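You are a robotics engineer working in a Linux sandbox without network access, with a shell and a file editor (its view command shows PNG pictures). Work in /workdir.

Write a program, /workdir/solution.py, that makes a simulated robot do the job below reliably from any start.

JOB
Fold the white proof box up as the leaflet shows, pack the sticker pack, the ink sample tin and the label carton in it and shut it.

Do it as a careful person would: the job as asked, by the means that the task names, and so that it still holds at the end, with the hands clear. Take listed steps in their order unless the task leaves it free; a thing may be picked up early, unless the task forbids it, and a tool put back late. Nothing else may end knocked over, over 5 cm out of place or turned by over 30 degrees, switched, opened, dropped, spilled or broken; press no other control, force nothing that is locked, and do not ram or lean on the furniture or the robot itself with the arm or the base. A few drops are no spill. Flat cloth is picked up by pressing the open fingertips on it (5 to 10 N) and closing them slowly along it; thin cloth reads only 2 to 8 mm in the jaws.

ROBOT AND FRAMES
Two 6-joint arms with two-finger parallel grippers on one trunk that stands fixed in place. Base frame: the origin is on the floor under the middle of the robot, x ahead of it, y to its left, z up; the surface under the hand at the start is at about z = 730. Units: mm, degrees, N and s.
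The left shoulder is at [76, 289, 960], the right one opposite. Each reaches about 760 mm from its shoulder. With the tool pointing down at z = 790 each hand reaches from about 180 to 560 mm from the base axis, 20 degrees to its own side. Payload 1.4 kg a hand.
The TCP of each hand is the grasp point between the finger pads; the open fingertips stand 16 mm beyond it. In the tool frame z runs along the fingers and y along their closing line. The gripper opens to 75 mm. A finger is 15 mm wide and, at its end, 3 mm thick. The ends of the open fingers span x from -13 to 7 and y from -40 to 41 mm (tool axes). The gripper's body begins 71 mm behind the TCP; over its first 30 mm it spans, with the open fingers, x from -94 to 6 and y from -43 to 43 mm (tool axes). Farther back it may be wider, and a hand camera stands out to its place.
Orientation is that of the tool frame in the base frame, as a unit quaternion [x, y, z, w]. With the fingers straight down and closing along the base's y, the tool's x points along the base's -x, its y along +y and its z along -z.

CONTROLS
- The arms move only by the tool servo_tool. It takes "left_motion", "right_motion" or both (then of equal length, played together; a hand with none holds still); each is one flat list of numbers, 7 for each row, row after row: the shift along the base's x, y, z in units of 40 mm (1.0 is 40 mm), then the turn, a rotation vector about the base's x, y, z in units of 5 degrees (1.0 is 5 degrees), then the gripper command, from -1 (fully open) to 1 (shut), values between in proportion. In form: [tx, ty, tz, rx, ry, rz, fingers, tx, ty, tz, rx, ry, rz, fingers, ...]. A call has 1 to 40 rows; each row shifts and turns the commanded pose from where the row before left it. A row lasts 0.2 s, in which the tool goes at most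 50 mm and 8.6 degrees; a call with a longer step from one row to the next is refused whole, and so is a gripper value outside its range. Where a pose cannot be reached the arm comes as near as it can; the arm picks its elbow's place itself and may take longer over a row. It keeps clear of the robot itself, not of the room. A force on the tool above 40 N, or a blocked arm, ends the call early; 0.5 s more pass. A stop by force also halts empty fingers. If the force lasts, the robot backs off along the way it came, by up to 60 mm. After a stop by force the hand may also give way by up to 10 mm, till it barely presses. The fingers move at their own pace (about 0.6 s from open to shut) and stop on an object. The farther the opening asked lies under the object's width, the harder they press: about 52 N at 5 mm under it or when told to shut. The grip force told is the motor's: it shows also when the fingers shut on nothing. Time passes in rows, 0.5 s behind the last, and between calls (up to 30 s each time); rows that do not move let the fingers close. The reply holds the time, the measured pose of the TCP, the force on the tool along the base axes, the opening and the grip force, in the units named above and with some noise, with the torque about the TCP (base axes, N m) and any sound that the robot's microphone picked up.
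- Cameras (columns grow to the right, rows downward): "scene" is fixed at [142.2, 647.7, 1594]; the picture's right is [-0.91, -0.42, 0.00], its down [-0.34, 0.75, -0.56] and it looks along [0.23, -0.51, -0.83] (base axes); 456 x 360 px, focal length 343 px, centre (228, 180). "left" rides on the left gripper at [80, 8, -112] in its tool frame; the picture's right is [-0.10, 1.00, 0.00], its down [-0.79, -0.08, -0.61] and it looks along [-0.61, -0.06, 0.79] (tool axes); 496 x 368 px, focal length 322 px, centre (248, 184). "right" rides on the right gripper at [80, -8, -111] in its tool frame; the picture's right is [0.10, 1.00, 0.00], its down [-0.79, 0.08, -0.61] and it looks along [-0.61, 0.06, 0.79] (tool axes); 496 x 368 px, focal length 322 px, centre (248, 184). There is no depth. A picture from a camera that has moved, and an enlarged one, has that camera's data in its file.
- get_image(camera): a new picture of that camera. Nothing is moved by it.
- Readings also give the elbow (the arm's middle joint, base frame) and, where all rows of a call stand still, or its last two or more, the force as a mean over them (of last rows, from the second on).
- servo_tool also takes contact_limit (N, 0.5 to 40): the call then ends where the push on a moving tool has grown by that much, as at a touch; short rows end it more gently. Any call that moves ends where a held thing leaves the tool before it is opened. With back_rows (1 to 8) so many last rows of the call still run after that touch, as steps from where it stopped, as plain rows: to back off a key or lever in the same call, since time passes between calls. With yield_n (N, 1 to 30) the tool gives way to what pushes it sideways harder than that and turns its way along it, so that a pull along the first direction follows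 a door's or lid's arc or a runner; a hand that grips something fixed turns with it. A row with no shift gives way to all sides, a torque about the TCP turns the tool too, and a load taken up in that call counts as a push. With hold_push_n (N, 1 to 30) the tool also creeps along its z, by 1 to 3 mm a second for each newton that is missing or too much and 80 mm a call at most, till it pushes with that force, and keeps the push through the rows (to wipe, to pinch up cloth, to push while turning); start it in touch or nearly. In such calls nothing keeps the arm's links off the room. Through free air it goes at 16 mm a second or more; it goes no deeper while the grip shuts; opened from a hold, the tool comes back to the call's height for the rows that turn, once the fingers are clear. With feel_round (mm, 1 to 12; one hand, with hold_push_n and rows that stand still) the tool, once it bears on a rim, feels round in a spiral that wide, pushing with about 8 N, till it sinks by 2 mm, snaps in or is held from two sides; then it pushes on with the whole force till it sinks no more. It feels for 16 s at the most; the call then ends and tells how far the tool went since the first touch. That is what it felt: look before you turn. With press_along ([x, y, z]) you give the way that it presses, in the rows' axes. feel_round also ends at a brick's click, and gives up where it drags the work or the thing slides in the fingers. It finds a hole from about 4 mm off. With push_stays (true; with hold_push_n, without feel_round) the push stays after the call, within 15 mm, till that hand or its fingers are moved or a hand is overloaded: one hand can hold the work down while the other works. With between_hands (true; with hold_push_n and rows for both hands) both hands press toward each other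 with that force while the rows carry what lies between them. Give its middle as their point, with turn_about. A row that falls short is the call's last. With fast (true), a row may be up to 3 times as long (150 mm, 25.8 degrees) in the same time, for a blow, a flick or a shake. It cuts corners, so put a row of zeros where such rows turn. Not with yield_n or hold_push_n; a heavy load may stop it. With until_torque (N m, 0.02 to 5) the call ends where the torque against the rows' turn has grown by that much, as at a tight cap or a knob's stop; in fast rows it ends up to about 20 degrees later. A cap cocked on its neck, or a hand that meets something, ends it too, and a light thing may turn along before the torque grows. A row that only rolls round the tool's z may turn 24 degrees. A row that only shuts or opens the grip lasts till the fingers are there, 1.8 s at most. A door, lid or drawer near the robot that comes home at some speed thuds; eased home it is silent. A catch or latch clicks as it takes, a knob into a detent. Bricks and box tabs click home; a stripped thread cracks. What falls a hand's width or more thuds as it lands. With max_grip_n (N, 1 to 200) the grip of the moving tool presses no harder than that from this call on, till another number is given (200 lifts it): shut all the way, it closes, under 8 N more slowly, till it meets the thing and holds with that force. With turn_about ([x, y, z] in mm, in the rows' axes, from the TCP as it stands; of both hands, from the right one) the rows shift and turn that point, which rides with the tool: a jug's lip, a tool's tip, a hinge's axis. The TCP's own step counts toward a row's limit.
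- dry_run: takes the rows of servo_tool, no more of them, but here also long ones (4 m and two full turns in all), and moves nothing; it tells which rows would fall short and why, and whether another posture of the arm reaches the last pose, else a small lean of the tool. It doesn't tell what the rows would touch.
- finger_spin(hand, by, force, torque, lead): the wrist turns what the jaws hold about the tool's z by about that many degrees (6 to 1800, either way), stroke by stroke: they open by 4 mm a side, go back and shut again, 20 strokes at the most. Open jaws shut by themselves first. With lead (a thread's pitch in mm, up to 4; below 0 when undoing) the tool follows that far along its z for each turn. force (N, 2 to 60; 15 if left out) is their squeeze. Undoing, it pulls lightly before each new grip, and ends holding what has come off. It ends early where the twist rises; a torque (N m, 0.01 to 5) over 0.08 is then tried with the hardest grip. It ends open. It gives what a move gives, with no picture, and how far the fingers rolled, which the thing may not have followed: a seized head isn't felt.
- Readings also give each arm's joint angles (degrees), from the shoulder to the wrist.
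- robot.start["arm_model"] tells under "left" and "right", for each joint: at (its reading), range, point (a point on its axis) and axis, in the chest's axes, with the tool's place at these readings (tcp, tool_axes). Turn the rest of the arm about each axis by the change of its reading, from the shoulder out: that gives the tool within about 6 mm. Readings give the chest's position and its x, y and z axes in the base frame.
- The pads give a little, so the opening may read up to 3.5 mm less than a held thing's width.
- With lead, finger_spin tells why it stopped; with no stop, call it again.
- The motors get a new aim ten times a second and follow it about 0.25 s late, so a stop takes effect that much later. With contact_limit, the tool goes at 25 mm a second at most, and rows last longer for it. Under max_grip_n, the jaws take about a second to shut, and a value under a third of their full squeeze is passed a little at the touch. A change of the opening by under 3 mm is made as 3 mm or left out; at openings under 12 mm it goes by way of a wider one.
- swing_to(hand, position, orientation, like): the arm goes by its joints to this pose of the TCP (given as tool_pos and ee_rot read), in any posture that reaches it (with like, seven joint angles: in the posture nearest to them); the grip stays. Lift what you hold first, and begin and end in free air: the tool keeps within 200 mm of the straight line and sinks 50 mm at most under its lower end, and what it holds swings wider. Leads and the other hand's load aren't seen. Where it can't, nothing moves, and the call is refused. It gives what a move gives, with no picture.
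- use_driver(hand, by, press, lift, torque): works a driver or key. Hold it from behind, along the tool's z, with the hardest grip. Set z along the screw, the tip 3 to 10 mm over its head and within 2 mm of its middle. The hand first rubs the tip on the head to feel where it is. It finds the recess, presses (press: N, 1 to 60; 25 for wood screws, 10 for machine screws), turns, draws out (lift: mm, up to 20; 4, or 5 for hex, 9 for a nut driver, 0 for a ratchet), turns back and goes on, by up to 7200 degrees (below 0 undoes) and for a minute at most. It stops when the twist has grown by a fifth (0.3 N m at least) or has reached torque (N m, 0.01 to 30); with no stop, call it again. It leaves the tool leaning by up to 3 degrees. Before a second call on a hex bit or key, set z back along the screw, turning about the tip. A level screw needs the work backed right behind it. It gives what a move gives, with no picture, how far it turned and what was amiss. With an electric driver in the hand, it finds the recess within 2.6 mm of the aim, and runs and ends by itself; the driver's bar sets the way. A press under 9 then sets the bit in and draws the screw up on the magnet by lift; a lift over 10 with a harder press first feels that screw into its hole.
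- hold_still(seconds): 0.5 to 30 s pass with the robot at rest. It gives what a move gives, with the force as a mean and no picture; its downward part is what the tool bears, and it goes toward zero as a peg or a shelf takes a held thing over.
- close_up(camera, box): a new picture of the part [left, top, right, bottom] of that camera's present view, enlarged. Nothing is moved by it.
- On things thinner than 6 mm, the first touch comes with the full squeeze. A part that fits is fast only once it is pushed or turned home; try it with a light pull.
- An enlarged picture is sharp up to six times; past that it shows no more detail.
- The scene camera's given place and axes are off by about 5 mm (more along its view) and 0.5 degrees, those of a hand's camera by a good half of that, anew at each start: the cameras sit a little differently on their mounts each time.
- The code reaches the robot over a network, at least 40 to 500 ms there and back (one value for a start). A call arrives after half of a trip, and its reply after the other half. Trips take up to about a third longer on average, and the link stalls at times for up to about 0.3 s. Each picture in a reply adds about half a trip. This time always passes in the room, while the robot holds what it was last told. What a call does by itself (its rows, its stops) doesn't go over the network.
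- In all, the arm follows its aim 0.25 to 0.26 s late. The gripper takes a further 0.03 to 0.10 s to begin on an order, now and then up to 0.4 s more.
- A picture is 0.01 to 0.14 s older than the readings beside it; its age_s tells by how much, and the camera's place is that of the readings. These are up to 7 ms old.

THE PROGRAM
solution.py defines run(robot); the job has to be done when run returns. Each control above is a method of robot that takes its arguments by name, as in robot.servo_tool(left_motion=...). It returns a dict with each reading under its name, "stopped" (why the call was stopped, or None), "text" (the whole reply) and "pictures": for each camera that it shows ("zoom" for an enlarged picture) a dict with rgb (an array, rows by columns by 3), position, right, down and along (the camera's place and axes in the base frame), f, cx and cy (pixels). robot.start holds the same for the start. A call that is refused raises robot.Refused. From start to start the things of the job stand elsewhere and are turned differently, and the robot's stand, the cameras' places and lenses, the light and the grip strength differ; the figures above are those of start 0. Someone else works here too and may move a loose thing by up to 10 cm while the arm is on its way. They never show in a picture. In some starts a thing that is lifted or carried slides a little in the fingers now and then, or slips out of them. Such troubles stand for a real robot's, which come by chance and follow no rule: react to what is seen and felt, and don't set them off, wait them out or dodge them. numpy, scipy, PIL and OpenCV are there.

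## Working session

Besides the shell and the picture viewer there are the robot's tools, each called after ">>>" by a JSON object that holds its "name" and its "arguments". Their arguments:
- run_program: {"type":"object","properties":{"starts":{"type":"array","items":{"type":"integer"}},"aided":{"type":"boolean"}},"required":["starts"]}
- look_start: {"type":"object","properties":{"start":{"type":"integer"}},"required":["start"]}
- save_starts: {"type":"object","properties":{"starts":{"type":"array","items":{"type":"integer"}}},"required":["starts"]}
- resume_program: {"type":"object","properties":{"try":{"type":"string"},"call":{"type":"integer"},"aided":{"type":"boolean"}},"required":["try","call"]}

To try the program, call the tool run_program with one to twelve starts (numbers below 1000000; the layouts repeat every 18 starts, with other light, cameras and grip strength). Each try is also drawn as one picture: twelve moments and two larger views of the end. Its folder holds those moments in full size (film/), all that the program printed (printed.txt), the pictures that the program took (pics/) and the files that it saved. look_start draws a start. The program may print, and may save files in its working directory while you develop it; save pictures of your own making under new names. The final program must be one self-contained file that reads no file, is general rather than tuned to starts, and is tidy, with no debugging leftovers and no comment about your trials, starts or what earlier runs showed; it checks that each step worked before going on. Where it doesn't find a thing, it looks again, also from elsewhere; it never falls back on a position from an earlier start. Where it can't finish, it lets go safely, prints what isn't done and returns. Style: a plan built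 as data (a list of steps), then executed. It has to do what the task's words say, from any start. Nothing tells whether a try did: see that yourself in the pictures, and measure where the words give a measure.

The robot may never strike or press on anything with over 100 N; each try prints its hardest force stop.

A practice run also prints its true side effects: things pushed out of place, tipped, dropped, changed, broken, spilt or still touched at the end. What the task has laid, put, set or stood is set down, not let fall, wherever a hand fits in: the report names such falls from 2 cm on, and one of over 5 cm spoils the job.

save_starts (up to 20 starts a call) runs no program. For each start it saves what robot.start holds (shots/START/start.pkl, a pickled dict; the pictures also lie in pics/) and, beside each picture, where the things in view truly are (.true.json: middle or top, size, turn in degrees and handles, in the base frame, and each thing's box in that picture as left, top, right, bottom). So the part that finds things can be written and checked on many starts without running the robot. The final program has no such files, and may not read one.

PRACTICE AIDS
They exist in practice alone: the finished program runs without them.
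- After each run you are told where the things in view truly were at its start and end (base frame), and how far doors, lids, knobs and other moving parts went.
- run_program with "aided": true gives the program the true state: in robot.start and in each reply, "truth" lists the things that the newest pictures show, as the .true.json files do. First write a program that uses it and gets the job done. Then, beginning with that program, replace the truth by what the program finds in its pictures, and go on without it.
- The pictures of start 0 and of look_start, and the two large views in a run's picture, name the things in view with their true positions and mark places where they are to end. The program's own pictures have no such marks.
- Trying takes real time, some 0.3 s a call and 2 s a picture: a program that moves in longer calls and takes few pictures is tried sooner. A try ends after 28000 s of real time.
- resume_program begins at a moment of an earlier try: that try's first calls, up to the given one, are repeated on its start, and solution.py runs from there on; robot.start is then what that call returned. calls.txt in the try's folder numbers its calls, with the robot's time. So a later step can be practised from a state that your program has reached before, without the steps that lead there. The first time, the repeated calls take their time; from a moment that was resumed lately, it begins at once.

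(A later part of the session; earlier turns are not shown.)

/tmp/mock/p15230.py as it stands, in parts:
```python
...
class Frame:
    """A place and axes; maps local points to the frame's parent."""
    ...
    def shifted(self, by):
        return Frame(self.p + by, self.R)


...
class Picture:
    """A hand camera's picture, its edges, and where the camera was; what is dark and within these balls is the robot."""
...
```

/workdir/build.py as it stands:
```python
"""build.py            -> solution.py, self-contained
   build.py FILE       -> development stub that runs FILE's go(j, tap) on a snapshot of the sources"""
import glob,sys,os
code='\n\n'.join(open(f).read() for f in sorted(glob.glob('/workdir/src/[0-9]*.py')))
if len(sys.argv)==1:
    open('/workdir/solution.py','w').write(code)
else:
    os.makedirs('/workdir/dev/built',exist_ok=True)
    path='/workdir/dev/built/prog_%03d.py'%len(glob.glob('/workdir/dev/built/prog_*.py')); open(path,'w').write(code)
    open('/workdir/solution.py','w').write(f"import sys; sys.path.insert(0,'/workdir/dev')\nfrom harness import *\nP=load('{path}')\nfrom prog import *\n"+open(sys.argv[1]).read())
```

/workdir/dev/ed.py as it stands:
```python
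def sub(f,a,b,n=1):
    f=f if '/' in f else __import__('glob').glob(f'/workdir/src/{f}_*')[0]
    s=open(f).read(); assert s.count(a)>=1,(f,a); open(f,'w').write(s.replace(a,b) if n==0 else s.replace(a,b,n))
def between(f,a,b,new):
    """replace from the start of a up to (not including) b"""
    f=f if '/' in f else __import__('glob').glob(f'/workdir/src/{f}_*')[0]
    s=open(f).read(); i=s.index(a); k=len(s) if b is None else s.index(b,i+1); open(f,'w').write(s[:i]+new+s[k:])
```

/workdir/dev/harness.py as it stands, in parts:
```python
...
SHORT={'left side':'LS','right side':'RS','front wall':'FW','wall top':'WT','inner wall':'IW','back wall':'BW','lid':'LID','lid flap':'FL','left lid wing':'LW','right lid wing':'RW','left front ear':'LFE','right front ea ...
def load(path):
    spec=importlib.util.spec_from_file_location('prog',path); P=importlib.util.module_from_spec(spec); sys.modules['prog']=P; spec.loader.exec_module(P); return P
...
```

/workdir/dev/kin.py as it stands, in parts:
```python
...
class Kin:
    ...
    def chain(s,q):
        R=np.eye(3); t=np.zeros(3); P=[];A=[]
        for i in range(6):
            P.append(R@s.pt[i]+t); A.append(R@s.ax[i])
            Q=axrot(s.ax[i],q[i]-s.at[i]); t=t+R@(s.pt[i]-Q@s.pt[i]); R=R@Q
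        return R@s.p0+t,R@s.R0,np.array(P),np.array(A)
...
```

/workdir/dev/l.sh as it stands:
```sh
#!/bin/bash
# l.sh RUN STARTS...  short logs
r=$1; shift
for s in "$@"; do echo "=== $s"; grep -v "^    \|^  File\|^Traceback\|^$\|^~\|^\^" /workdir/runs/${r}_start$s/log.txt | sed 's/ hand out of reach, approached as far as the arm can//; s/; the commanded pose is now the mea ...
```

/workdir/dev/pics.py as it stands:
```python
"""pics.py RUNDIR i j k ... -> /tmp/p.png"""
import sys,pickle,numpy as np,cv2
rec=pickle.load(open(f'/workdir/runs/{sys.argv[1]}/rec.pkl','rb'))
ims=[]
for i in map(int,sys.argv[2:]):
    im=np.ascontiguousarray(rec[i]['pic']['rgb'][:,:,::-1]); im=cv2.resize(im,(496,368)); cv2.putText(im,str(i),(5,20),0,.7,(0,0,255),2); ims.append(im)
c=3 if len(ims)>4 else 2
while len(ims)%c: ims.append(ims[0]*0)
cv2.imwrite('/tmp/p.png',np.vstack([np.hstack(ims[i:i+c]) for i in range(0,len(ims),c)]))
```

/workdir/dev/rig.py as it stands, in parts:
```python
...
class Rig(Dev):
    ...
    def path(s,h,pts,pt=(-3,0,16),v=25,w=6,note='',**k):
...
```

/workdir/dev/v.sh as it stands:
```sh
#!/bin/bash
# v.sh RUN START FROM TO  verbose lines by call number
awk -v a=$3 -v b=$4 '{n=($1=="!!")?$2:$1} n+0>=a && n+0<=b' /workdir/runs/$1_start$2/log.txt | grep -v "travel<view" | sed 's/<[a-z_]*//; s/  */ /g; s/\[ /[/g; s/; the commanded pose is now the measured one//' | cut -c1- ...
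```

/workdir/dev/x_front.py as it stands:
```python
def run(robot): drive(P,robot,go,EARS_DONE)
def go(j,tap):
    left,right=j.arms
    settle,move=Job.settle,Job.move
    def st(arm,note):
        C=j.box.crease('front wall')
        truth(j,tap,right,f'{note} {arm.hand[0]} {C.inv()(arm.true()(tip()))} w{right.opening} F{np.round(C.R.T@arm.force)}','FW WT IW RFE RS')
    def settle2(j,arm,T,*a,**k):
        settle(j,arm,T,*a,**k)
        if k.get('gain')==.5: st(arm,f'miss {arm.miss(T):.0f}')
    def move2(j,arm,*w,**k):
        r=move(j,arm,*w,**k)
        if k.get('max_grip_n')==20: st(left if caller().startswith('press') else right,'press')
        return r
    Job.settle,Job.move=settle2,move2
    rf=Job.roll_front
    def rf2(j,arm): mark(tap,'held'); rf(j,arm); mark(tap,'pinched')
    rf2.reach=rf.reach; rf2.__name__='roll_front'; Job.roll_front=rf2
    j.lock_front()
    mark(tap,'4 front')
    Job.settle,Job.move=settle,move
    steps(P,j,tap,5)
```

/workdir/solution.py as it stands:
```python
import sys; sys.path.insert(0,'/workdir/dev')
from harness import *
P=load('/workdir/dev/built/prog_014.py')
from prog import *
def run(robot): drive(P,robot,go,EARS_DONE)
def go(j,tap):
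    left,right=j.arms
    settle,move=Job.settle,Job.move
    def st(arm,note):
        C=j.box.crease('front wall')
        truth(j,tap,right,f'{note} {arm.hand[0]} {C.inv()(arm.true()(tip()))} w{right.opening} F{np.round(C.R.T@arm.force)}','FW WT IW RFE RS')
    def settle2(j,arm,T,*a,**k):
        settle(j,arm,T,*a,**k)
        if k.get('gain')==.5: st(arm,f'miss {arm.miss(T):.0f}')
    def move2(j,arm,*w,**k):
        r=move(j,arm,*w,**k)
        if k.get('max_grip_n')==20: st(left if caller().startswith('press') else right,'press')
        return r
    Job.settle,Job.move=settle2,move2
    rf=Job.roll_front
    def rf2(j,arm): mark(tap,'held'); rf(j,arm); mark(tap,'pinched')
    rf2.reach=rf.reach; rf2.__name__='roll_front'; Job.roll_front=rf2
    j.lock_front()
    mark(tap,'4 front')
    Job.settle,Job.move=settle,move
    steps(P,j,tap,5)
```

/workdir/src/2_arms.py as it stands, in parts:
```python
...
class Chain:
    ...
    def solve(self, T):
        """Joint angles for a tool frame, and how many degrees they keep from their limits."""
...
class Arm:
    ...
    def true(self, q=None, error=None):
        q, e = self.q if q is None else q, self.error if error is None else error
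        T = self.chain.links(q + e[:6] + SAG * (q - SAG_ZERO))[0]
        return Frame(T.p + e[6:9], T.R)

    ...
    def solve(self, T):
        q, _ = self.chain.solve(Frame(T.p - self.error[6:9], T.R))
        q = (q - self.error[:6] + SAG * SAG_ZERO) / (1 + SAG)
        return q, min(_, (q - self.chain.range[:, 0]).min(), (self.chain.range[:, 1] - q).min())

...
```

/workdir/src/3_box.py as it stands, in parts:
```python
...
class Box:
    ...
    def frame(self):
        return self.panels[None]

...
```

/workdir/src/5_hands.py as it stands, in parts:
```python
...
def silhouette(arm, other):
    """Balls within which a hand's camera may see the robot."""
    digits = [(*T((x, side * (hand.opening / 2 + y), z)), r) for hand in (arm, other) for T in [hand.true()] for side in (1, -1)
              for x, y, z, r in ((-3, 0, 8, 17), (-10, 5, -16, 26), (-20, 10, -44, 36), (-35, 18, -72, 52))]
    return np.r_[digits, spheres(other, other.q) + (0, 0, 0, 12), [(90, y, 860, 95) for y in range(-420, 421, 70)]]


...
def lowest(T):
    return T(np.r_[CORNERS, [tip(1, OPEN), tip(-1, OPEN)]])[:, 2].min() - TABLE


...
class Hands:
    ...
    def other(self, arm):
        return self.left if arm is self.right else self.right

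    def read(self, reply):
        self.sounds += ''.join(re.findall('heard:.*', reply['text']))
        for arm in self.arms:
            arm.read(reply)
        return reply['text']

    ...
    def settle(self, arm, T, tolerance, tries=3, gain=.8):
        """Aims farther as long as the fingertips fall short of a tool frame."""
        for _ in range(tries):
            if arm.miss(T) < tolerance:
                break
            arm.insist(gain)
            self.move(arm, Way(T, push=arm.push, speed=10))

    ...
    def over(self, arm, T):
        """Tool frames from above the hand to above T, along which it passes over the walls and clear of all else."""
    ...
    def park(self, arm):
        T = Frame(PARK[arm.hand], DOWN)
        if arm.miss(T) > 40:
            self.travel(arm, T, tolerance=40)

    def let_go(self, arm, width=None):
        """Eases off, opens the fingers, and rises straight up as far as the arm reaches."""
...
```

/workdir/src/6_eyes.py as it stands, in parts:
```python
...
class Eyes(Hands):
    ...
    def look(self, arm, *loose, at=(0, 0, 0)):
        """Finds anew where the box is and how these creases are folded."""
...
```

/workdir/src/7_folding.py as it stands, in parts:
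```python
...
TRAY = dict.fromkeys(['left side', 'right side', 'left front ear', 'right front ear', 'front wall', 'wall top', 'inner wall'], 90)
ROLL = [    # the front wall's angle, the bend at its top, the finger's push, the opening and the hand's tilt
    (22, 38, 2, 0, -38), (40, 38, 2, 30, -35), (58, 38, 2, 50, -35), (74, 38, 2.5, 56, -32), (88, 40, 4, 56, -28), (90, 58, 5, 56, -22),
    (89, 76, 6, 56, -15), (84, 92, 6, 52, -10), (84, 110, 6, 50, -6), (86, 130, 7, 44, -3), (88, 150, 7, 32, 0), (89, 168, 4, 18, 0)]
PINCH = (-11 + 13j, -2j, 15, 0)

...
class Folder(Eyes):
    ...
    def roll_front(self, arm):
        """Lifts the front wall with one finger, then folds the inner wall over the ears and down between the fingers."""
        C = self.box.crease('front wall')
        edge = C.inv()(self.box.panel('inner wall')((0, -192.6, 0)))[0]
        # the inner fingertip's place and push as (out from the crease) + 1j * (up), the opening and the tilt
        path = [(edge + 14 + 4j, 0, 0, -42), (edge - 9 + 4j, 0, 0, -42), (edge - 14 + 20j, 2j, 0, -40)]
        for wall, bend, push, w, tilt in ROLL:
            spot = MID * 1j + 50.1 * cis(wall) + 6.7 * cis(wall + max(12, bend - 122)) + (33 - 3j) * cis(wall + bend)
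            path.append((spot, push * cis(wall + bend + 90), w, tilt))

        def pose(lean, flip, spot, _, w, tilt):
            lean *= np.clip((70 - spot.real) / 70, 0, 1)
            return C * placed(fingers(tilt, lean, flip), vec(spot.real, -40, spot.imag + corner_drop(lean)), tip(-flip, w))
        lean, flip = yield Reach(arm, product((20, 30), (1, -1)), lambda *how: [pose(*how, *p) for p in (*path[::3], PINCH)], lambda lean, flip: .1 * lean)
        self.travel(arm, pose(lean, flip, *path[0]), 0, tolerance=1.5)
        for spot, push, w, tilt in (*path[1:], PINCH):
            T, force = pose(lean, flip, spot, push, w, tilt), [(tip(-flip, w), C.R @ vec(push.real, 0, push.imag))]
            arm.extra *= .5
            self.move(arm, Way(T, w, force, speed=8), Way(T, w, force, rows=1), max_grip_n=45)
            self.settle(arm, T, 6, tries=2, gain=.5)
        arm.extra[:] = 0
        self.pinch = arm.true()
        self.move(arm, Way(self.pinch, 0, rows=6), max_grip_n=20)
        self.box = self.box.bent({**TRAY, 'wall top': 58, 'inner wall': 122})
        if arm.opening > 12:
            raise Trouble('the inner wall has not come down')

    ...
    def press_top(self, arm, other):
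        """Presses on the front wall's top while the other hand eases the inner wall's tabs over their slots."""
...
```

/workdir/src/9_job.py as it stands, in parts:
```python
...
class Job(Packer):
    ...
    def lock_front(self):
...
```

>>> {"name": "resume_program", "arguments": {"try": "080_start13", "call": 791, "aided": true}}

```text
start 13: the program ran to its end; ended at 1579 s after 123 calls; force stops 0; side effects: proof box is still touched; proof box front is still touched; proof box roll is still touched; proof box inner is still touched; proof box lid is still touched; picture: runs/085_start13/film.png
truly, at the start (base frame, mm): white proof box middle [362.0, 59.0, 731.0], turned -11.0 degrees; sticker pack middle [306.0, -268.0, 749.0], turned -82.0 degrees; white proof box inside top [362.0, 61.0, 733.0], turned -11.0 degrees; ink sample tin middle [394.0, -265.0, 753.0], turned -85.0 degrees; label carton middle [483.0, -249.0, 752.0], turned -89.0 degrees; white proof box left side middle [247.0, 81.0, 731.0], turned to 0.0 degrees (shut 90.0, open 0.0); proofs board middle [398.0, -260.0, 737.0], turned -85.0 degrees; white proof box left front ear middle [226.0, -29.0, 731.0], turned to -0.0 degrees (shut 90.0, open 0.0); white proof box front wall middle [340.0, -51.0, 731.0], turned to -0.0 degrees (shut 90.0, open 0.0); white proof box inner wall middle [330.0, -106.0, 731.0], turned to -0.0 degrees (shut 90.0, open 0.0); white proof box wall top middle [335.0, -79.0, 731.0], turned to -0.0 degrees (shut 90.0, open 0.0); white proof box left back ear middle [269.0, 190.0, 731.0], turned to 0.0 degrees (shut 90.0, open 0.0); white proof box back wall middle [383.0, 169.0, 731.0], turned to -0.0 degrees (shut 90.0, open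 0.0); white proof box right side middle [476.0, 37.0, 731.0], turned to 0.0 degrees (shut 90.0, open 0.0); white proof box right front ear middle [455.0, -74.0, 731.0], turned to -0.0 degrees (shut 90.0, open 0.0); white proof box right back ear middle [497.0, 146.0, 731.0], turned to 0.0 degrees (shut 90.0, open 0.0)
truly, at the end (base frame, mm): white proof box middle [440.0, 184.0, 732.0], turned -10.0 degrees; sticker pack middle [306.0, -268.0, 749.0], turned -82.0 degrees; white proof box inside top [440.0, 186.0, 733.0], turned -10.0 degrees; ink sample tin middle [394.0, -265.0, 753.0], turned -85.0 degrees; label carton middle [483.0, -249.0, 752.0], turned -89.0 degrees; white proof box left front ear middle [361.0, 114.0, 760.0], turned to 90.4 degrees (shut 90.0, open 0.0); white proof box wall top middle [424.0, 100.0, 785.0], turned to 8.5 degrees (shut 90.0, open 0.0); white proof box inner wall middle [428.0, 119.0, 773.0], turned to 119.8 degrees (shut 90.0, open 0.0); white proof box back wall middle [459.0, 294.0, 731.0], turned to 0.0 degrees (shut 90.0, open 0.0); white proof box front wall middle [424.0, 99.0, 757.0], turned to 90.5 degrees (shut 90.0, open 0.0); white proof box right back ear middle [520.0, 258.0, 759.0], turned to 82.2 degrees (shut 90.0, open 0.0); white proof box left back ear middle [390.0, 282.0, 759.0], turned to 81.7 degrees (shut 90.0, open 0.0); white proof box left side middle [347.0, 201.0, 757.0], turned to 84.0 degrees (shut 90.0, open 0.0); white proof box right side middle [532.0, 167.0, 757.0], turned to 84.0 degrees (shut 90.0, open 0.0); white proof box right front ear middle [489.0, 91.0, 759.0], turned to 90.4 degrees (shut 90.0, open 0.0); white proof box lid middle [478.0, 399.0, 731.0], turned to 0.0 degrees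 (shut 90.0, open 0.0)
truly, parts that move: white proof box left side turns from 90 (shut) to 0 (open) degrees: 0 at the start, 0 to 84 on the way, 84 at the end; white proof box left front ear turns from 90 (shut) to 0 (open) degrees: -0 at the start, -0 to 94.7 on the way, 90.4 at the end; white proof box front wall turns from 90 (shut) to 0 (open) degrees: -0 at the start, -0.9 to 91.3 on the way, 90.5 at the end; white proof box inner wall turns from 90 (shut) to 0 (open) degrees: -0 at the start, -0.2 to 119.8 on the way, 119.8 at the end; white proof box wall top turns from 90 (shut) to 0 (open) degrees: -0 at the start, -0.4 to 13.3 on the way, 8.5 at the end; white proof box left back ear turns from 90 (shut) to 0 (open) degrees: 0 at the start, 0 to 81.7 on the way, 81.7 at the end; white proof box back wall turns from 90 (shut) to 0 (open) degrees: -0 at the start, -0.1 to 0.2 on the way, 0 at the end; white proof box right side turns from 90 (shut) to 0 (open) degrees: 0 at the start, 0 to 84 on the way, 84 at the end
```

```bash
cd /workdir; N=100 dev/l.sh 085 13
```

```text
=== 13
resume ('080_start13', 791) off 0.1
 route ['ratchet'] [391.7 160.4 -5.8] -> [420. 180. -7.5] 1s
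 carry[0,0,1,0] p0 [419.5 180.4 -7.3] e[-2.7 1. -0.2] s0.83
 ratchet[0,-1,46] p2 [422.8 180. -7.8] e[-0.7 -0.2 -0.2] s0.77
 !! 830 ratchet<fold_up stopped in row 8 (left hand): the held thing left the tool
 ratchet[0,-1,46] p4 [426.6 180.9 -9.5] e[-0.7 0.3 -0.2] s0.74 IW=5(6)
 ratchet[0,-1,42] p6 [429.2 182.5 -10.4] e[-0.3 0.2 -0.1] s0.75 IW=22(24)
== 865 t1536 held
 T 874 miss 3 r [ 96.5 -39.6 4.3] w0.0 F[ 3. -2. 0.] p7 [ 0.3 -0.1 0.1] RS=72 FW=0 WT=-0 IW=24 RFE=84
 T 876 miss 5 r [ 87.5 -38.9 24.3] w0.0 F[ 3. 0. -1.] p8 [ 0.1 -0.1 0. ] RS=72 FW=5 WT=4 IW=33 RFE=84
 T 878 miss 1 r [ 71. -38.7 51.1] w0.0 F[ 1. -1. -5.] p9 [ 0.1 -0.1 0. ] RS=72 FW=19 WT=7 IW=38 RFE=84
 T 880 miss 2 r [ 65.1 -38.7 61.2] w29.8 F[ 0. 2. -2.] p10 [ 0.1 -0.1 0. ] RS=72 FW=35 WT=9 IW=41 RFE=84
 T 882 miss 2 r [ 49.9 -38.9 68.5] w49.6 F[ 0. 2. -0.] p11 [ 0.1 -0.1 0. ] RS=72 FW=52 WT=9 IW=41 RFE=84
 T 884 miss 2 r [ 29.5 -41.1 72.9] w55.4 F[ 4. -1. 0.] p12 [ 0.1 -0.1 0. ] RS=72 FW=70 WT=8 IW=39 RFE=84
 T 886 miss 3 r [ 6.9 -41.4 72.6] w55.7 F[ 5. -2. 1.] p13 [ 0.1 -0.1 0. ] RS=72 FW=85 WT=8 IW=39 RFE=88
 T 888 miss 2 r [ -3.3 -41. 68.9] w55.7 F[ 4. -1. 3.] p14 [ 0.1 -0.1 0. ] RS=73 FW=91 WT=10 IW=45 RFE=96
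 T 890 miss 4 r [ -7.2 -41.8 61.7] w55.7 F[1. 2. 5.] p15 [ 0.1 -0.1 0. ] RS=74 FW=91 WT=12 IW=58 RFE=99
 T 892 miss 5 r [ -6.9 -41.6 61.8] w51.8 F[0. 0. 6.] p16 [ 0.1 -0.1 0. ] RS=74 FW=91 WT=12 IW=61 RFE=99
 T 896 miss 6 r [ -6.6 -40.4 56.7] w49.3 F[ 0. -2. 9.] p17 [ 0.1 -0.1 0. ] RS=76 FW=91 WT=11 IW=71 RFE=100
 T 900 miss 11 r [ -9.3 -40. 51.2] w44.8 F[-2. -1. 12.] p18 [ 0.1 -0.1 0. ] RS=79 FW=91 WT=10 IW=82 RFE=101
 T 904 miss 16 r [ -8.5 -39.3 48.5] w33.6 F[-1. -2. 16.] p19 [ 0.1 -0.1 0. ] RS=80 FW=89 WT=8 IW=92 RFE=97
 T 908 miss 19 r [ -5.8 -38.1 45.7] w19.8 F[-0. -3. 17.] p20 [ 0.1 -0.1 0. ] RS=83 FW=90 WT=9 IW=110 RFE=90
 T 912 miss 27 r [ -7.3 -38.6 41.7] w17.6 F[ 7. -4. 27.] p21 [ 0.9 -0.2 0.3] RS=84 FW=90 WT=9 IW=118 RFE=91
 T 914 press r [ -7. -37.7 49.2] w17.0 F[ 1. 0. -1.] p22 [ 0.9 -0.2 0.3] RS=84 FW=90 WT=8 IW=120 RFE=90
go
prog.Trouble: the inner wall has not come down
end 914 t1578
```

```bash
cd /workdir; cat > /tmp/e3.py <<'EOF'
import sys; sys.path.insert(0,'/workdir/dev')
from ed import *
between('7',"ROLL = [","PINCH","""ROLL = [    # the front wall's angle, the bend at its top, the finger's push, the opening and the hand's tilt
    (22, 38, 2, 0, -38), (40, 38, 2, 30, -35), (58, 38, 2, 50, -35), (74, 38, 2.5, 56, -32), (88, 40, 4, 56, -28), (90, 58, 6, 56, -22),
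    (89, 76, 8, 56, -15), (87, 94, 10, 52, -10), (87, 112, 12, 48, -6), (88, 130, 12, 44, -3), (89, 148, 10, 36, 0), (90, 164, 6, 24, 0)]
""")
sub('7',"(33 - 3j) * cis(wall + bend)","(36 - 1j) * cis(wall + bend)")
sub('7',"""            arm.extra *= .5
""","")
sub('7',"self.settle(arm, T, 6, tries=2, gain=.5)","self.settle(arm, T, 5, tries=5, gain=.5)")
EOF
python3 /tmp/e3.py; sed -i "s/def run(robot): drive(P,robot,go,EARS_DONE)/def run(robot): drive(P,robot,go,EARS_DONE+[('085_start13',865)])/" dev/x_front.py
python3 - <<'EOF'
s=open('/workdir/dev/x_front.py').read()
s=s.replace("    j.lock_front()\n","""    if left.wrench.any():
        j.roll_front(right); j.let_go(left); j.press_top(left,right); j.park(right); j.look(left, 'front wall', at=(0, -50, 20))
        if j.box.angle['front wall']<82: return
    else: j.lock_front()
""")
open('/workdir/dev/x_front.py','w').write(s)
EOF
python3 build.py dev/x_front.py; grep -n "^86[3-7]" runs/085_start13/calls.txt | cut -c1-100; tail -2 runs/085_start13/calls.txt | cut -c1-100
```

```text
863:863 1531.7 s dry_run
864:864 1534.1 s servo_tool
865:865 1535.9 s servo_tool
866:866 1536.1 s dry_run
867:867 1536.9 s servo_tool
913 1578.5 s servo_tool
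914 1578.6 s get_image
```

>>> {"name": "resume_program", "arguments": {"try": "085_start13", "call": 865, "aided": true}}

```text
start 13: the program ran to its end; ended at 2810 s after 647 calls; force stops 0; side effects: box goods was pushed out of place; picture: runs/086_start13/film.png
truly, at the start (base frame, mm): white proof box middle [362.0, 59.0, 731.0], turned -11.0 degrees; sticker pack middle [306.0, -268.0, 749.0], turned -82.0 degrees; white proof box inside top [362.0, 61.0, 733.0], turned -11.0 degrees; ink sample tin middle [394.0, -265.0, 753.0], turned -85.0 degrees; label carton middle [483.0, -249.0, 752.0], turned -89.0 degrees; white proof box left side middle [247.0, 81.0, 731.0], turned to 0.0 degrees (shut 90.0, open 0.0); proofs board middle [398.0, -260.0, 737.0], turned -85.0 degrees; white proof box left front ear middle [226.0, -29.0, 731.0], turned to -0.0 degrees (shut 90.0, open 0.0); white proof box front wall middle [340.0, -51.0, 731.0], turned to -0.0 degrees (shut 90.0, open 0.0); white proof box inner wall middle [330.0, -106.0, 731.0], turned to -0.0 degrees (shut 90.0, open 0.0); white proof box wall top middle [335.0, -79.0, 731.0], turned to -0.0 degrees (shut 90.0, open 0.0); white proof box left back ear middle [269.0, 190.0, 731.0], turned to 0.0 degrees (shut 90.0, open 0.0); white proof box back wall middle [383.0, 169.0, 731.0], turned to -0.0 degrees (shut 90.0, open 0.0); white proof box right side middle [476.0, 37.0, 731.0], turned to 0.0 degrees (shut 90.0, open 0.0); white proof box right front ear middle [455.0, -74.0, 731.0], turned to -0.0 degrees (shut 90.0, open 0.0); white proof box right back ear middle [497.0, 146.0, 731.0], turned to 0.0 degrees (shut 90.0, open 0.0)
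truly, at the end (base frame, mm): white proof box middle [346.0, -196.0, 731.0], turned 4.0 degrees; sticker pack middle [311.0, -356.0, 749.0], turned -83.0 degrees; white proof box inside top [346.0, -194.0, 733.0], turned 4.0 degrees; ink sample tin middle [399.0, -354.0, 753.0], turned -85.0 degrees; label carton middle [488.0, -338.0, 752.0], turned -89.0 degrees; white proof box lid flap middle [330.0, 42.0, 894.0], turned to 65.2 degrees (shut 90.0, open 0.0); white proof box wall top middle [352.0, -279.0, 782.0], turned to 77.6 degrees (shut 90.0, open 0.0); white proof box front wall middle [352.0, -282.0, 757.0], turned to 89.6 degrees (shut 90.0, open 0.0); white proof box inner wall middle [352.0, -275.0, 758.0], turned to 101.4 degrees (shut 90.0, open 0.0); proofs board middle [404.0, -351.0, 737.0], turned -85.0 degrees; white proof box left side middle [254.0, -202.0, 757.0], turned to 88.6 degrees (shut 90.0, open 0.0); white proof box right lid wing middle [421.0, -16.0, 835.0], turned to 89.5 degrees (shut 90.0, open 0.0); white proof box lid middle [333.0, -11.0, 818.0], turned to 4.9 degrees (shut 90.0, open 0.0); white proof box left lid wing middle [246.0, -28.0, 835.0], turned to 85.9 degrees (shut 90.0, open 0.0); white proof box right side middle [437.0, -190.0, 757.0], turned to 90.9 degrees (shut 90.0, open 0.0); white proof box left back ear middle [276.0, -115.0, 757.0], turned to 84.6 degrees (shut 90.0, open 0.0)
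truly, parts that move: white proof box left side turns from 90 (shut) to 0 (open) degrees: 0 at the start, 0 to 88.8 on the way, 88.6 at the end; white proof box left front ear turns from 90 (shut) to 0 (open) degrees: -0 at the start, -0 to 92.5 on the way, 89.8 at the end; white proof box front wall turns from 90 (shut) to 0 (open) degrees: -0 at the start, -0.9 to 90.9 on the way, 89.6 at the end; white proof box inner wall turns from 90 (shut) to 0 (open) degrees: -0 at the start, -0.2 to 129 on the way, 101.4 at the end; white proof box wall top turns from 90 (shut) to 0 (open) degrees: -0 at the start, -0.4 to 79.9 on the way, 77.6 at the end; white proof box left back ear turns from 90 (shut) to 0 (open) degrees: 0 at the start, 0 to 90 on the way, 84.6 at the end; white proof box back wall turns from 90 (shut) to 0 (open) degrees: -0 at the start, -0.2 to 90.5 on the way, 38.4 at the end; white proof box right side turns from 90 (shut) to 0 (open) degrees: 0 at the start, 0 to 90.9 on the way, 90.9 at the end
```

```bash
cd /workdir; N=100 dev/l.sh 086 13
```

```text
=== 13
resume ('085_start13', 865) off 0.0
== 865 t0 held
 T 872 miss 3 r [ 96. -39.6 3.8] w0.0 F[ 3. -2. 2.] p0 [ 0.3 -0.1 0.1] RS=72 FW=-0 WT=0 IW=24 RFE=84
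 T 874 miss 3 r [ 88.9 -38.6 22.8] w0.0 F[ 3. -1. -2.] p1 [ 0.1 -0.1 0. ] RS=72 FW=6 WT=3 IW=31 RFE=84
 T 876 miss 1 r [ 71. -39.3 54.9] w0.0 F[ 2. -2. -3.] p2 [ 0.1 -0.1 0. ] RS=72 FW=20 WT=8 IW=39 RFE=84
 T 878 miss 1 r [ 63.1 -38.7 65. ] w29.8 F[ 0. 2. -3.] p3 [ 0.1 -0.1 0. ] RS=72 FW=35 WT=9 IW=42 RFE=84
 T 880 miss 4 r [ 50.1 -38.6 71.4] w49.6 F[ 1. 2. -0.] p4 [ 0.1 -0.1 0. ] RS=72 FW=51 WT=9 IW=42 RFE=84
 T 882 miss 2 r [ 26.5 -39.1 77.6] w55.7 F[ 6. -2. 1.] p5 [ 0.1 -0.1 0. ] RS=72 FW=69 WT=8 IW=40 RFE=84
 T 884 miss 2 r [ 2.3 -40.1 75.7] w55.7 F[ 3. -0. 2.] p6 [ 0.1 -0.1 0. ] RS=72 FW=85 WT=8 IW=40 RFE=88
 T 886 miss 4 r [ -9.6 -39.7 69.2] w55.7 F[ 5. -1. 4.] p7 [ 0.1 -0.1 0. ] RS=73 FW=91 WT=10 IW=47 RFE=96
 T 891 miss 4 r [ -7.9 -41.1 59.5] w56.0 F[-0. 0. 4.] p8 [ 0.1 -0.1 0. ] RS=75 FW=87 WT=12 IW=68 RFE=94
 T 894 miss 4 r [ -4.9 -41.5 56.4] w52.2 F[ 1. -1. 10.] p9 [ 0.1 -0.1 0. ] RS=77 FW=83 WT=10 IW=80 RFE=90
 T 898 miss 4 r [ -5.2 -40.5 48.4] w48.6 F[-2. -1. 14.] p10 [ 0.1 -0.1 0. ] RS=80 FW=83 WT=8 IW=93 RFE=89
 !! 900 settle<roll_front stopped in row 1 (right hand): the arm was blocked (hand on something outside)
 T 905 miss 5 r [ -8.3 -41. 33.1] w44.8 F[-4. 2. -6.] p11 [-4.1 -6.2 0.3] RS=88 FW=83 WT=11 IW=114 RFE=89
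 !! 906 roll_front<go stopped in row 4 (right hand): the held thing left the tool
 T 913 miss 5 r [ 0.1 -41.2 31.5] w34.6 F[-7. 2. -0.] p12 [ -5.9 -10.4 1.1] RS=88 FW=87 WT=14 IW=123 RFE=89
 T 920 miss 8 r [ 4.7 -41.1 21.9] w24.3 F[-6. 1. 4.] p13 [ -5.9 -10.8 1.1] RS=87 FW=90 WT=24 IW=129 RFE=90
 T 927 miss 7 r [ 3.4 -41.3 16.7] w16.3 F[ 4. -3. 10.] p14 [ -5.9 -10.4 1.1] RS=88 FW=90 WT=44 IW=124 RFE=90
 T 929 press r [ 11. -40.7 17.5] w9.0 F[-1. 0. -2.] p15 [ -5.9 -10.4 1.1] RS=88 FW=91 WT=57 IW=122 RFE=90
== 929 t1594 pinched
 glance p16 s0.85 n68 by [-6.7 -9.1 1.3] e[-0.7 3.1 0. ]
 T 947 press l [-10. 65.9 46.9] w9.0 F[-0. 1. 14.] p17 [-0.3 -2.1 -1. ] RS=88 FW=90 WT=60 IW=120 RFE=90
 !! 949 press_top<go heard: click, click
 T 950 press l [-10.9 65.3 42.7] w12.2 F[-0. 1. 23.] p18 [-2.3 -4.1 1. ] RS=89 FW=90 WT=80 IW=100 RFE=90
 press_top[270,-10,20] p20 [409.8 150.2 -7.8] e[-1.6 1.6 -0.1] s0.75 WT=89(78) IW=89(101)
== 966 t1636 4 front
 ratchet[20,-1,40] p22 [404.9 150.9 -7.9] e[-5.4 2. -0.1] s0.91 LW=22(22)
 ratchet[20,-1,40] p24 [404.6 151.5 -7.8] e[-5.6 2.2 -0.1] s0.88 LID=4(0) LW=40(39)
 ratchet[20,-1,40] p26 [403.9 151.4 -7.7] e[-6.3 2.1 -0.3] s0.86 BW=-4(-0) LID=5(0) LW=61(60)
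 roll[20,-1,131] p28 [400. 152.2 -7.7] e[-5.5 1.9 -0.2] s0.89 BW=-4(-0) LID=5(0) LW=77(76)
 lay[20,-1] p30 [399.6 152.1 -7.8] e[-5.5 1.8 -0.3] s0.89 BW=-4(-0) LID=5(0) LW=80(79)
 lay[20,-1] p32 [401.2 151.8 -8.3] e[-5.1 2.1 -0.6] s0.88 RS=93(89) BW=-4(-0) LID=5(0) LW=86(86)
== 1080 t1891 5 fold the left wing of the lid
 route ['ratchet', 'roll', 'lay'] [401.2 151.8 -8.3] -> [380. 160. 0.] 1s
 carry[0,0,-1,0] p33 [381.6 158.8 -0.7] e[-0.7 0.5 0.3] s0.84 WT=88(78) IW=89(101) BW=-4(-0)
 !! 1102 ratchet<fold_up stopped in row 15 (left hand): the arm was blocked (hand on something outside)
 ratchet[0,-1,52] p35 [374.9 160.3 -0.8] e[-6.2 3. -0.5] s0.93 WT=88(78) LID=4(0) RW=10(9)
 ratchet[0,-1,52] p37 [369.4 159.2 -0.1] e[-6.8 2.5 -0.6] s0.93 WT=88(78) RW=35(33)
 ratchet[0,-1,52] p39 [368.5 158.6 0.7] e[-6.8 2.9 -0.3] s0.79 WT=88(78) LID=4(0) RW=54(56)
 roll[20,-1,149] p41 [371.6 160.5 0.9] e[-6.5 2.2 -0.4] s0.87 WT=88(78) LID=5(-0) RW=88(90)
== 1166 t2070 6 fold the right wing of the lid
 ratchet[20,1,52] p43 [368.5 160.4 0.7] e[-8.7 1.7 -0.3] s0.87 WT=88(78) BW=-5(-0) LID=5(0) FL=28(28)
 ratchet[20,1,52] p45 [369.1 163.1 0.8] e[-8.4 2. -0.5] s0.86 WT=88(78) BW=-5(-0) LID=5(0) FL=65(65)
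== 1205 t2146 7 fold the flap of the lid
 route ['lift_lid', 'swing_lid', 'stand_back_wall', 'hold_floor', 'hold_front', 'close_lid', 'transfer', 'transfer', 'transfer'] [369.1 163.1 0.8] -> [360. 120. 0.] 1s
 carry[0,0,-1,0] p46 [361.6 119.9 -0.1] e[-1.7 0.7 -0.1] s0.82 WT=88(78) IW=89(101) BW=-5(-0)
 lift_lid[-1,0] p48 [359.4 121.2 -0.1] e[-2.9 2. -0. ] s0.86 WT=88(78) IW=89(101) BW=3(9)
 swing_lid[40] p50 [359.8 122. -0.1] e[-2.5 2.8 -0. ] s0.69 WT=88(78) IW=89(101) LID=30(5) FL=66(73)
 stand_back_wall[60] p54 [361.8 119.8 -0.2] e[-0.4 0.6 -0.2] s0.67 WT=88(78) IW=89(101) BW=29(40) LID=21
 stand_back_wall[65] p58 [361.2 120. 0.2] e[-1.1 1.8 0.2] s0.68 WT=88(78) IW=89(101) BW=30(38) LID=16 FL=66
 stand_back_wall[65] p62 [362.6 119.2 0.1] e[0.3 1. 0.1] s0.62 WT=88(78) IW=89(101) BW=30(41) LID=20 FL=63
PRINT Once more, since the lid does not stay up
== 1343 t2464 trouble
 stand_back_wall[65] p64 [362.1 115.9 0. ] e[0.9 0.6 0.1] s0.77 WT=88(78) IW=90(101) BW=33(40) LID=13(5) LW=91(86)
 route ['lift_lid', 'swing_lid', 'stand_back_wall', 'hold_floor', 'hold_front', 'close_lid', 'transfer', 'transfer', 'transfer'] [362.1 115.9 0. ] -> [360. 80. 0.] 2s
 carry[1,0,1,0] p65 [356.4 81.4 -0.3] e[-0.9 -0.8 -0.3] s0.69 WT=87(78) IW=89(101) BW=33(39) LID=12(5) LW=92(86)
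PRINT Once more, since the box is not to be made out
== 1399 t2576 trouble
 stand_back_wall[65] p71 [355.8 77.5 -0.1] e[-0.5 -0.8 -0. ] s0.74 WT=87(78) IW=90(101) BW=25(39) LID=24 LW=90(86)
 route ['lift_lid', 'swing_lid', 'stand_back_wall', 'hold_floor', 'hold_front', 'close_lid', 'transfer', 'transfer', 'transfer'] [355.8 77.5 -0.1] -> [360. 40. 0.] 2s
 carry[1,0,1,0] p72 [362.5 43.5 0.2] e[ 0.3 -0.7 0.2] s0.63 WT=87(78) IW=89(101) BW=25(38) LID=24(5) LW=91(86) RW=85(90)
 stand_back_wall[65] p76 [360.3 44.9 -0.5] e[-2. 1.7 -0.4] s0.63 WT=86(78) IW=89(101) BW=26(39) LID=22
PRINT Once more, since the box is not to be made out
== 1492 t2760 trouble
prog.Trouble: the box is not to be made out
end 1512 t2810
```

```bash
cd /workdir; dev/v.sh 086 13 1470 1512 | sed 's/ dq.*//' | cut -c1-140; grep -n "leave\|park" runs/086_start13/log.txt | tail -5 | cut -c1-150; python3 dev/pics.py 086_start13 49 50 51 52 53 54
```

```text
 1470 settle l [-0.5 96.5 45.9] miss [-0.5 0.1 0.3] w 0.0 F [0. 2. 0.]
 1471 track l [-0.4 85.3 47.4] miss [-0.4 -2.7 2.8] w 0.0 F [3. 3. 1.]
 1472 settle l [-0.4 85.5 47.1] miss [-0.4 -2.5 2.5] w 0.0 F [0. 2. 0.]
 1473 settle l [-0.6 86. 46.8] miss [-0.7 -2. 2.3] w 0.0 F [-1. 1. 1.]
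 1474 settle l [0.2 86.5 46.9] miss [0.2 -1.5 2.4] w 0.0 F [1. 2. 2.]
 1476 stand_back_wall l [-2.6 246.4 22.4] miss [-2.6 -4. -1.6] w 0.0 F [2. 0. -2.]
 1493 let_go r [0.1 -9.5 4.5] miss [3.9 13. 10.5] w 19.8 F [0. 1. 3.]
 1494 let_go r [-5.3 -21.7 53. ] miss [-1.5 0.8 -1.1] w 19.8 F [3. 2. -2.]
 1495 travel l [-72.8 433.7 152.5] miss [-1.8 -0.8 -1.5] w 0.0 F [1. -0. 2.]
 1496 travel r [-55.5 -377.5 183.2] miss [-1.5 -2. -0.8] w 19.8 F [2. -0. 0.]
468:    1421 travel<park l [-69.7 438.3 151.7] miss [-1.4  1.6 -2.3] w 0.0 F [1. 1. 1.] dq [-0.3  0.1  0.5 -0.6  0.2 -0. ]
525:    1493 let_go<leave r [ 0.1 -9.5  4.5] miss [ 3.9 13.  10.5] w 19.8 F [0. 1. 3.] dq [ 0.  -0.7 -0.4 -1.5 -2.6  0.5]
526:    1494 let_go<leave r [ -5.3 -21.7  53. ] miss [-1.5  0.8 -1.1] w 19.8 F [ 3.  2. -2.] dq [ 0.   0.3 -0.1  0.  -0.5  0.1]
527:    1495 travel<park l [-72.8 433.7 152.5] miss [-1.8 -0.8 -1.5] w 0.0 F [ 1. -0.  2.] dq [-0.  -0.1  0.6 -0.3  0.2  0.3]
528:    1496 travel<park r [ -55.5 -377.5  183.2] miss [-1.5 -2.  -0.8] w 19.8 F [ 2. -0.  0.] dq [-0.5  0.2  0.   0.2 -0.1 -0.3]
```

View /tmp/p.png

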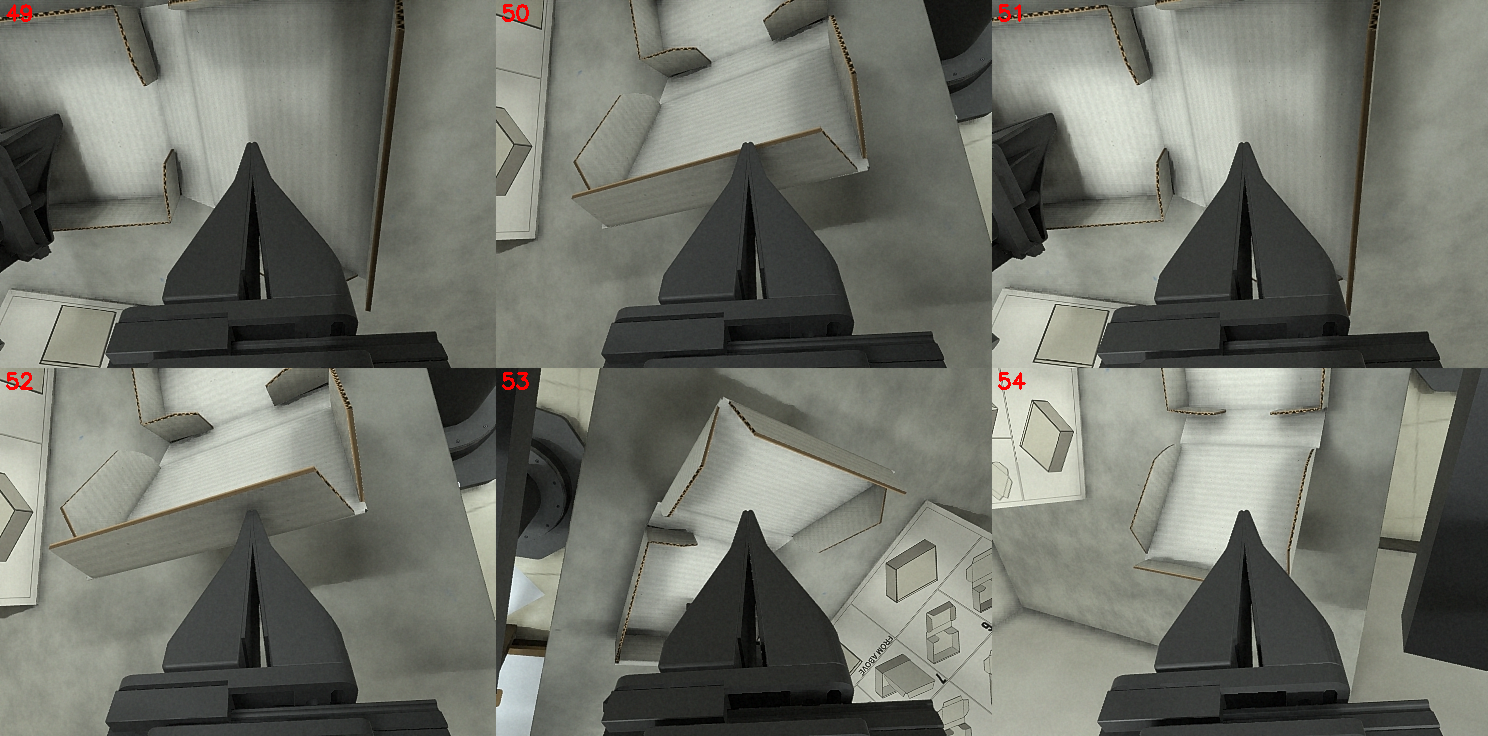

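```bash
cd /workdir; python3 - <<'EOF'
import pickle,sys
sys.path.insert(0,'dev')
from harness import SHORT
rec=pickle.load(open('runs/086_start13/rec.pkl','rb'))
for i in range(47,len(rec)):
    t={x['name'][16:]:x.get('now') for x in rec[i]['truth']}
    b=[x['centre'] for x in rec[i]['truth'] if x['name']=='white proof box']
    print(i,rec[i]['n'],b,*[f'{v}={t[k]:.0f}' for k,v in SHORT.items() if k in t and v in 'BW LID FL LW RW'.split()])
EOF
awk '{n=($1=="!!")?$2:$1} n+0>=1476 && n+0<=1512' runs/086_start13/log.txt | sed 's/ dq.*//' | cut -c1-130
```

```text
47 1234 [[372.0, 121.0, 731.0]] BW=9 LW=86
48 1238 [[372.0, 121.0, 731.0]] BW=9 FL=65
49 1247 [[372.0, 121.0, 731.0]] LID=5 FL=65 LW=86
50 1251 [[372.0, 121.0, 731.0]] LID=5 FL=73 LW=86
51 1271 [[372.0, 121.0, 731.0]] LID=5 FL=65 LW=86
52 1275 [[372.0, 121.0, 731.0]] LID=5 FL=65 LW=86
53 1279 [[372.0, 121.0, 731.0]] BW=40 FL=65
54 1283 [[372.0, 121.0, 731.0]] BW=40 LW=86
55 1301 [[372.0, 120.0, 731.0]] LID=5 FL=65 LW=86
56 1305 [[372.0, 120.0, 731.0]] LID=5 FL=73 LW=86
57 1309 [[372.0, 120.0, 731.0]] BW=38 FL=65
58 1313 [[372.0, 120.0, 731.0]] BW=38 LW=86
59 1331 [[372.0, 120.0, 731.0]] LID=5 FL=65 LW=86
60 1335 [[372.0, 120.0, 731.0]] LID=5 FL=66 LW=86
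61 1339 [[372.0, 120.0, 731.0]] BW=41 FL=65
62 1343 [[372.0, 120.0, 731.0]] BW=41 LW=86
63 1351 [[371.0, 117.0, 731.0]] BW=40 LID=5 LW=86
64 1355 [[371.0, 117.0, 731.0]] BW=40 LID=5 FL=65 LW=86 RW=90
65 1363 [[367.0, 84.0, 731.0]] BW=39 LID=5 FL=65 LW=86 RW=90
66 1387 [[367.0, 83.0, 731.0]] LID=5 FL=65 LW=86
67 1391 [[367.0, 83.0, 731.0]] LID=5 FL=79 LW=86
68 1395 [[367.0, 83.0, 731.0]] BW=39 FL=65
69 1399 [[367.0, 83.0, 731.0]] BW=39 FL=65
70 1407 [[366.0, 80.0, 731.0]] BW=39 LID=5 LW=86
71 1411 [[366.0, 80.0, 731.0]] BW=39 LW=86
72 1420 [[372.0, 46.0, 731.0]] BW=38 LID=5 FL=65 LW=86 RW=90
73 1446 [[372.0, 45.0, 731.0]] LID=5 FL=65 LW=86
74 1450 [[372.0, 45.0, 731.0]] LID=4 FL=65 LW=86
75 1454 [[372.0, 45.0, 731.0]] BW=39 FL=65
76 1458 [[372.0, 45.0, 731.0]] BW=39 FL=65
77 1480 [[372.0, 45.0, 731.0]] LID=5 FL=65 LW=86
78 1484 [[372.0, 45.0, 731.0]] LID=4 FL=64 LW=86
79 1488 [[372.0, 45.0, 731.0]] BW=39 FL=64
80 1492 [[372.0, 45.0, 731.0]] BW=39 FL=64
81 1500 [[345.0, -197.0, 732.0]] BW=36 LID=5 FL=75 LW=86 RW=90
82 1504 [[346.0, -196.0, 731.0]] BW=38 LID=5 FL=65 LW=86 RW=90
83 1508 [[346.0, -196.0, 731.0]] LID=5 FL=65 LW=86 RW=90
84 1512 [[346.0, -196.0, 731.0]] LID=5 FL=65 LW=86 RW=90
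    1476 stand_back_wall<raise_lid l [ -2.6 246.4  22.4] miss [-2.6 -4.  -1.6] w 0.0 F [ 2.  0. -2.]
    1478 travel<view l [-20.1 171.9 167.4] miss [-0.2 -2.4 -1.4] w 0.0 F [0. 0. 2.]
    1482 travel<view l [-29.2 218.  177.8] miss [-1.7  1.5 -1.9] w 0.0 F [ 2.  1. -1.]
    1486 travel<view l [-82.3 178.7 252.6] miss [-1.7 -1.4 -1.9] w 0.0 F [ 1. -2.  2.]
    1490 travel<view l [ -7.6 126.4 240.8] miss [-0.1 -2.  -1.4] w 0.0 F [ 1. -1.  0.]
    1493 let_go<leave r [ 0.1 -9.5  4.5] miss [ 3.9 13.  10.5] w 19.8 F [0. 1. 3.]
    1494 let_go<leave r [ -5.3 -21.7  53. ] miss [-1.5  0.8 -1.1] w 19.8 F [ 3.  2. -2.]
    1495 travel<park l [-72.8 433.7 152.5] miss [-1.8 -0.8 -1.5] w 0.0 F [ 1. -0.  2.]
    1496 travel<park r [ -55.5 -377.5  183.2] miss [-1.5 -2.  -0.8] w 19.8 F [ 2. -0.  0.]
    1498 travel<view l [-22.1   9.7 133.4] miss [-2.2  5.3  4.5] w 0.0 F [-3.  3.  1.]
    1502 travel<view l [  3.8  11.9 147.1] miss [-3.1 -1.  -2. ] w 0.0 F [-2.  0.  0.]
    1506 travel<view l [-46.2  91.9 202.8] miss [-0.8 -2.5 -1.4] w 0.0 F [ 2. -1.  0.]
    1510 travel<view l [-12.2  78.1 255.6] miss [-0.9 -1.8 -1.4] w 0.0 F [ 2. -0.  0.]
```

View /workdir/runs/086_start13/film.png

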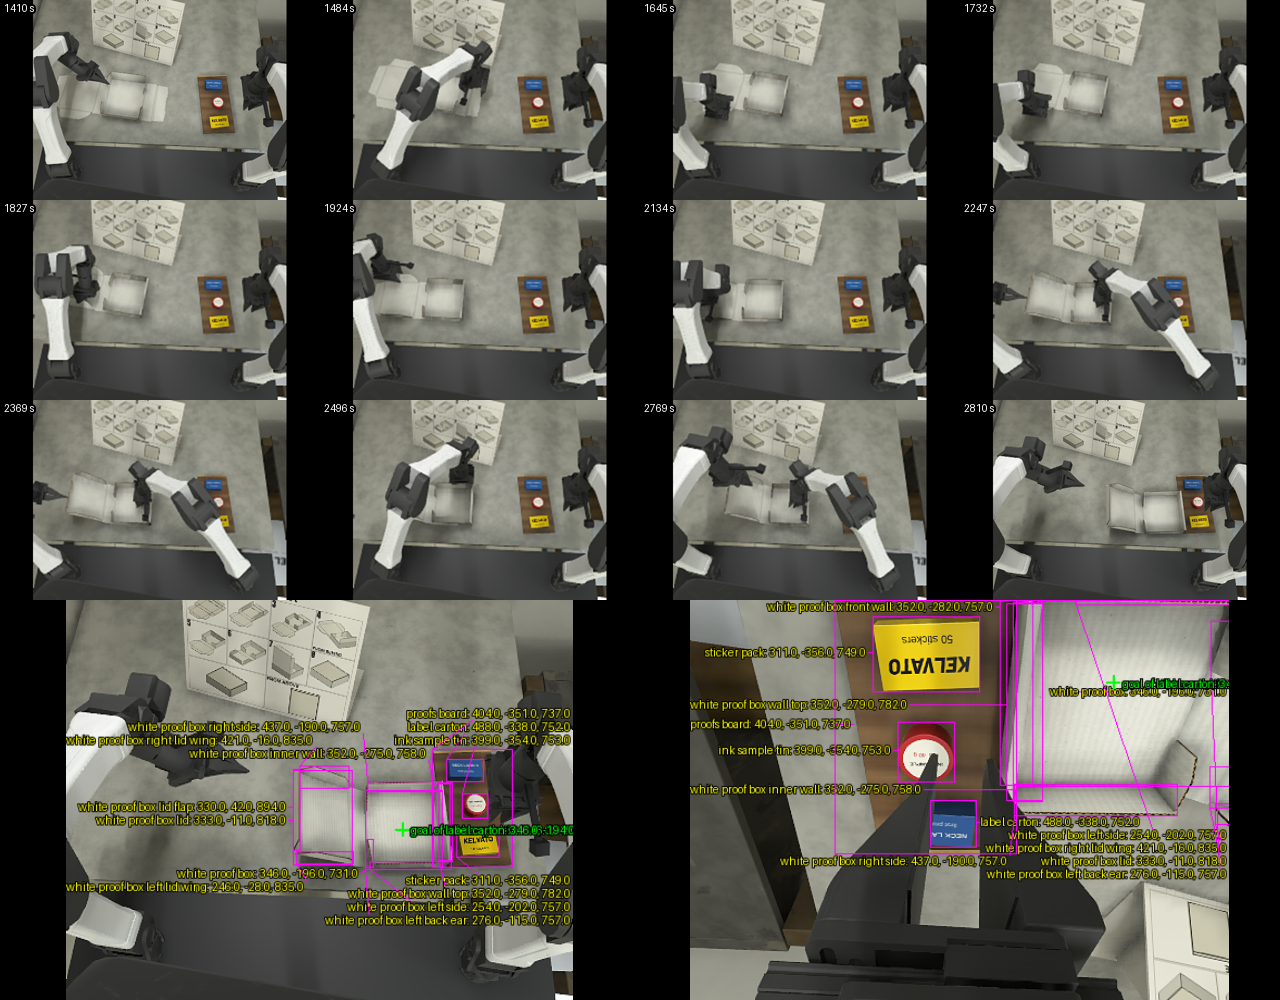

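```bash
cd /workdir; cat > dev/off.py <<'EOF'
"""import in a script: P = current sources, state(run,n) -> Job without a robot"""
import sys,os,glob,pickle,numpy as np
sys.path.insert(0,'/workdir/dev'); import harness
from harness import SHORT
os.makedirs('/tmp/mock',exist_ok=True)
code='\n\n'.join(open(f).read() for f in sorted(glob.glob('/workdir/src/[0-9]*.py'))); path=f'/tmp/mock/p{os.getpid()}.py'; open(path,'w').write(code)
P=harness.load(path)
def state(run,n):
    d,truth=pickle.load(open(f'/workdir/runs/{run}/state_{n}.pkl','rb')); j=P.Job.__new__(P.Job); vars(j).update(dict(failed=[],shunned=[],chosen=None),**d); return j
def records(run): return pickle.load(open(f'/workdir/runs/{run}/rec.pkl','rb'))
def picture(j,r):
    for a in j.arms: a.q=r['q'][a.hand]; a.opening=r['w'][a.hand]; a.error=r['err'][a.hand]
    arm=j.left if r['cam']=='left' else j.right
    return P.Picture(arm,r['pic'],P.silhouette(arm,j.other(arm)))
def angles(r): return {x['name'][16:]:x['now'] for x in r['truth'] if 'now' in x}
EOF
python3 - <<'EOF'
import sys; sys.path.insert(0,'/workdir/dev')
from off import *
j=state('086_start13',1492); R=j.right; B=j.box.frame().inv()
T=R.true().shifted(60*P.Z); R.q=R.solve(T)[0]; print(R.q,R.solve(T)[1],R.chain.range.T,R.lost)
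for F in j.over(R,P.Frame(P.PARK['right'],P.DOWN)): print(B(F(P.tip())),round(P.lowest(F)),R.solve(F)[0])
EOF
grep -n "^149[3-7]" runs/086_start13/calls.txt
```

```text
[37.9 41.6 91.3 32.9 74.  43.3] 51.492745137181004 [[-148.  -88.    2.  -88.    2. -118.]
 [ 173.  118.  175.   88.  178.  118.]] False
[ -3.8 -22.5  83.9] 72 [37.9 38.6 88.8 38.4 74.  43.3]
[ 11.8 -65.5  97.1] 86 [32.9 34.8 91.1 41.1 75.7 38.2]
[  21.6 -109.3  109.8] 100 [27.9 30.9 93.5 43.9 77.4 33. ]
[  25.8 -153.   122. ] 114 [22.9 27.  95.9 46.6 79.2 27.9]
[  24.3 -195.9  133.8] 127 [17.9 23.2 98.3 49.3 80.9 22.8]
[  17.7 -237.4  145. ] 140 [ 12.9  19.3 100.6  52.1  82.6  17.6]
[   6.  -276.6  155.7] 152 [  7.9  15.4 103.   54.8  84.3  12.5]
[ -10.2 -313.   165.7] 163 [  2.9  11.6 105.4  57.5  86.    7.4]
[ -30.3 -346.1  175.2] 174 [ -2.1   7.7 107.8  60.3  87.7   2.3]
[ -54.  -375.4  184. ] 184 [ -7.1   3.8 110.2  63.   89.5  -2.9]
1493:1493 2768.8 s servo_tool
1494:1494 2770.0 s servo_tool
1495:1495 2773.7 s servo_tool
1496:1496 2777.1 s servo_tool
1497:1497 2777.2 s dry_run
```

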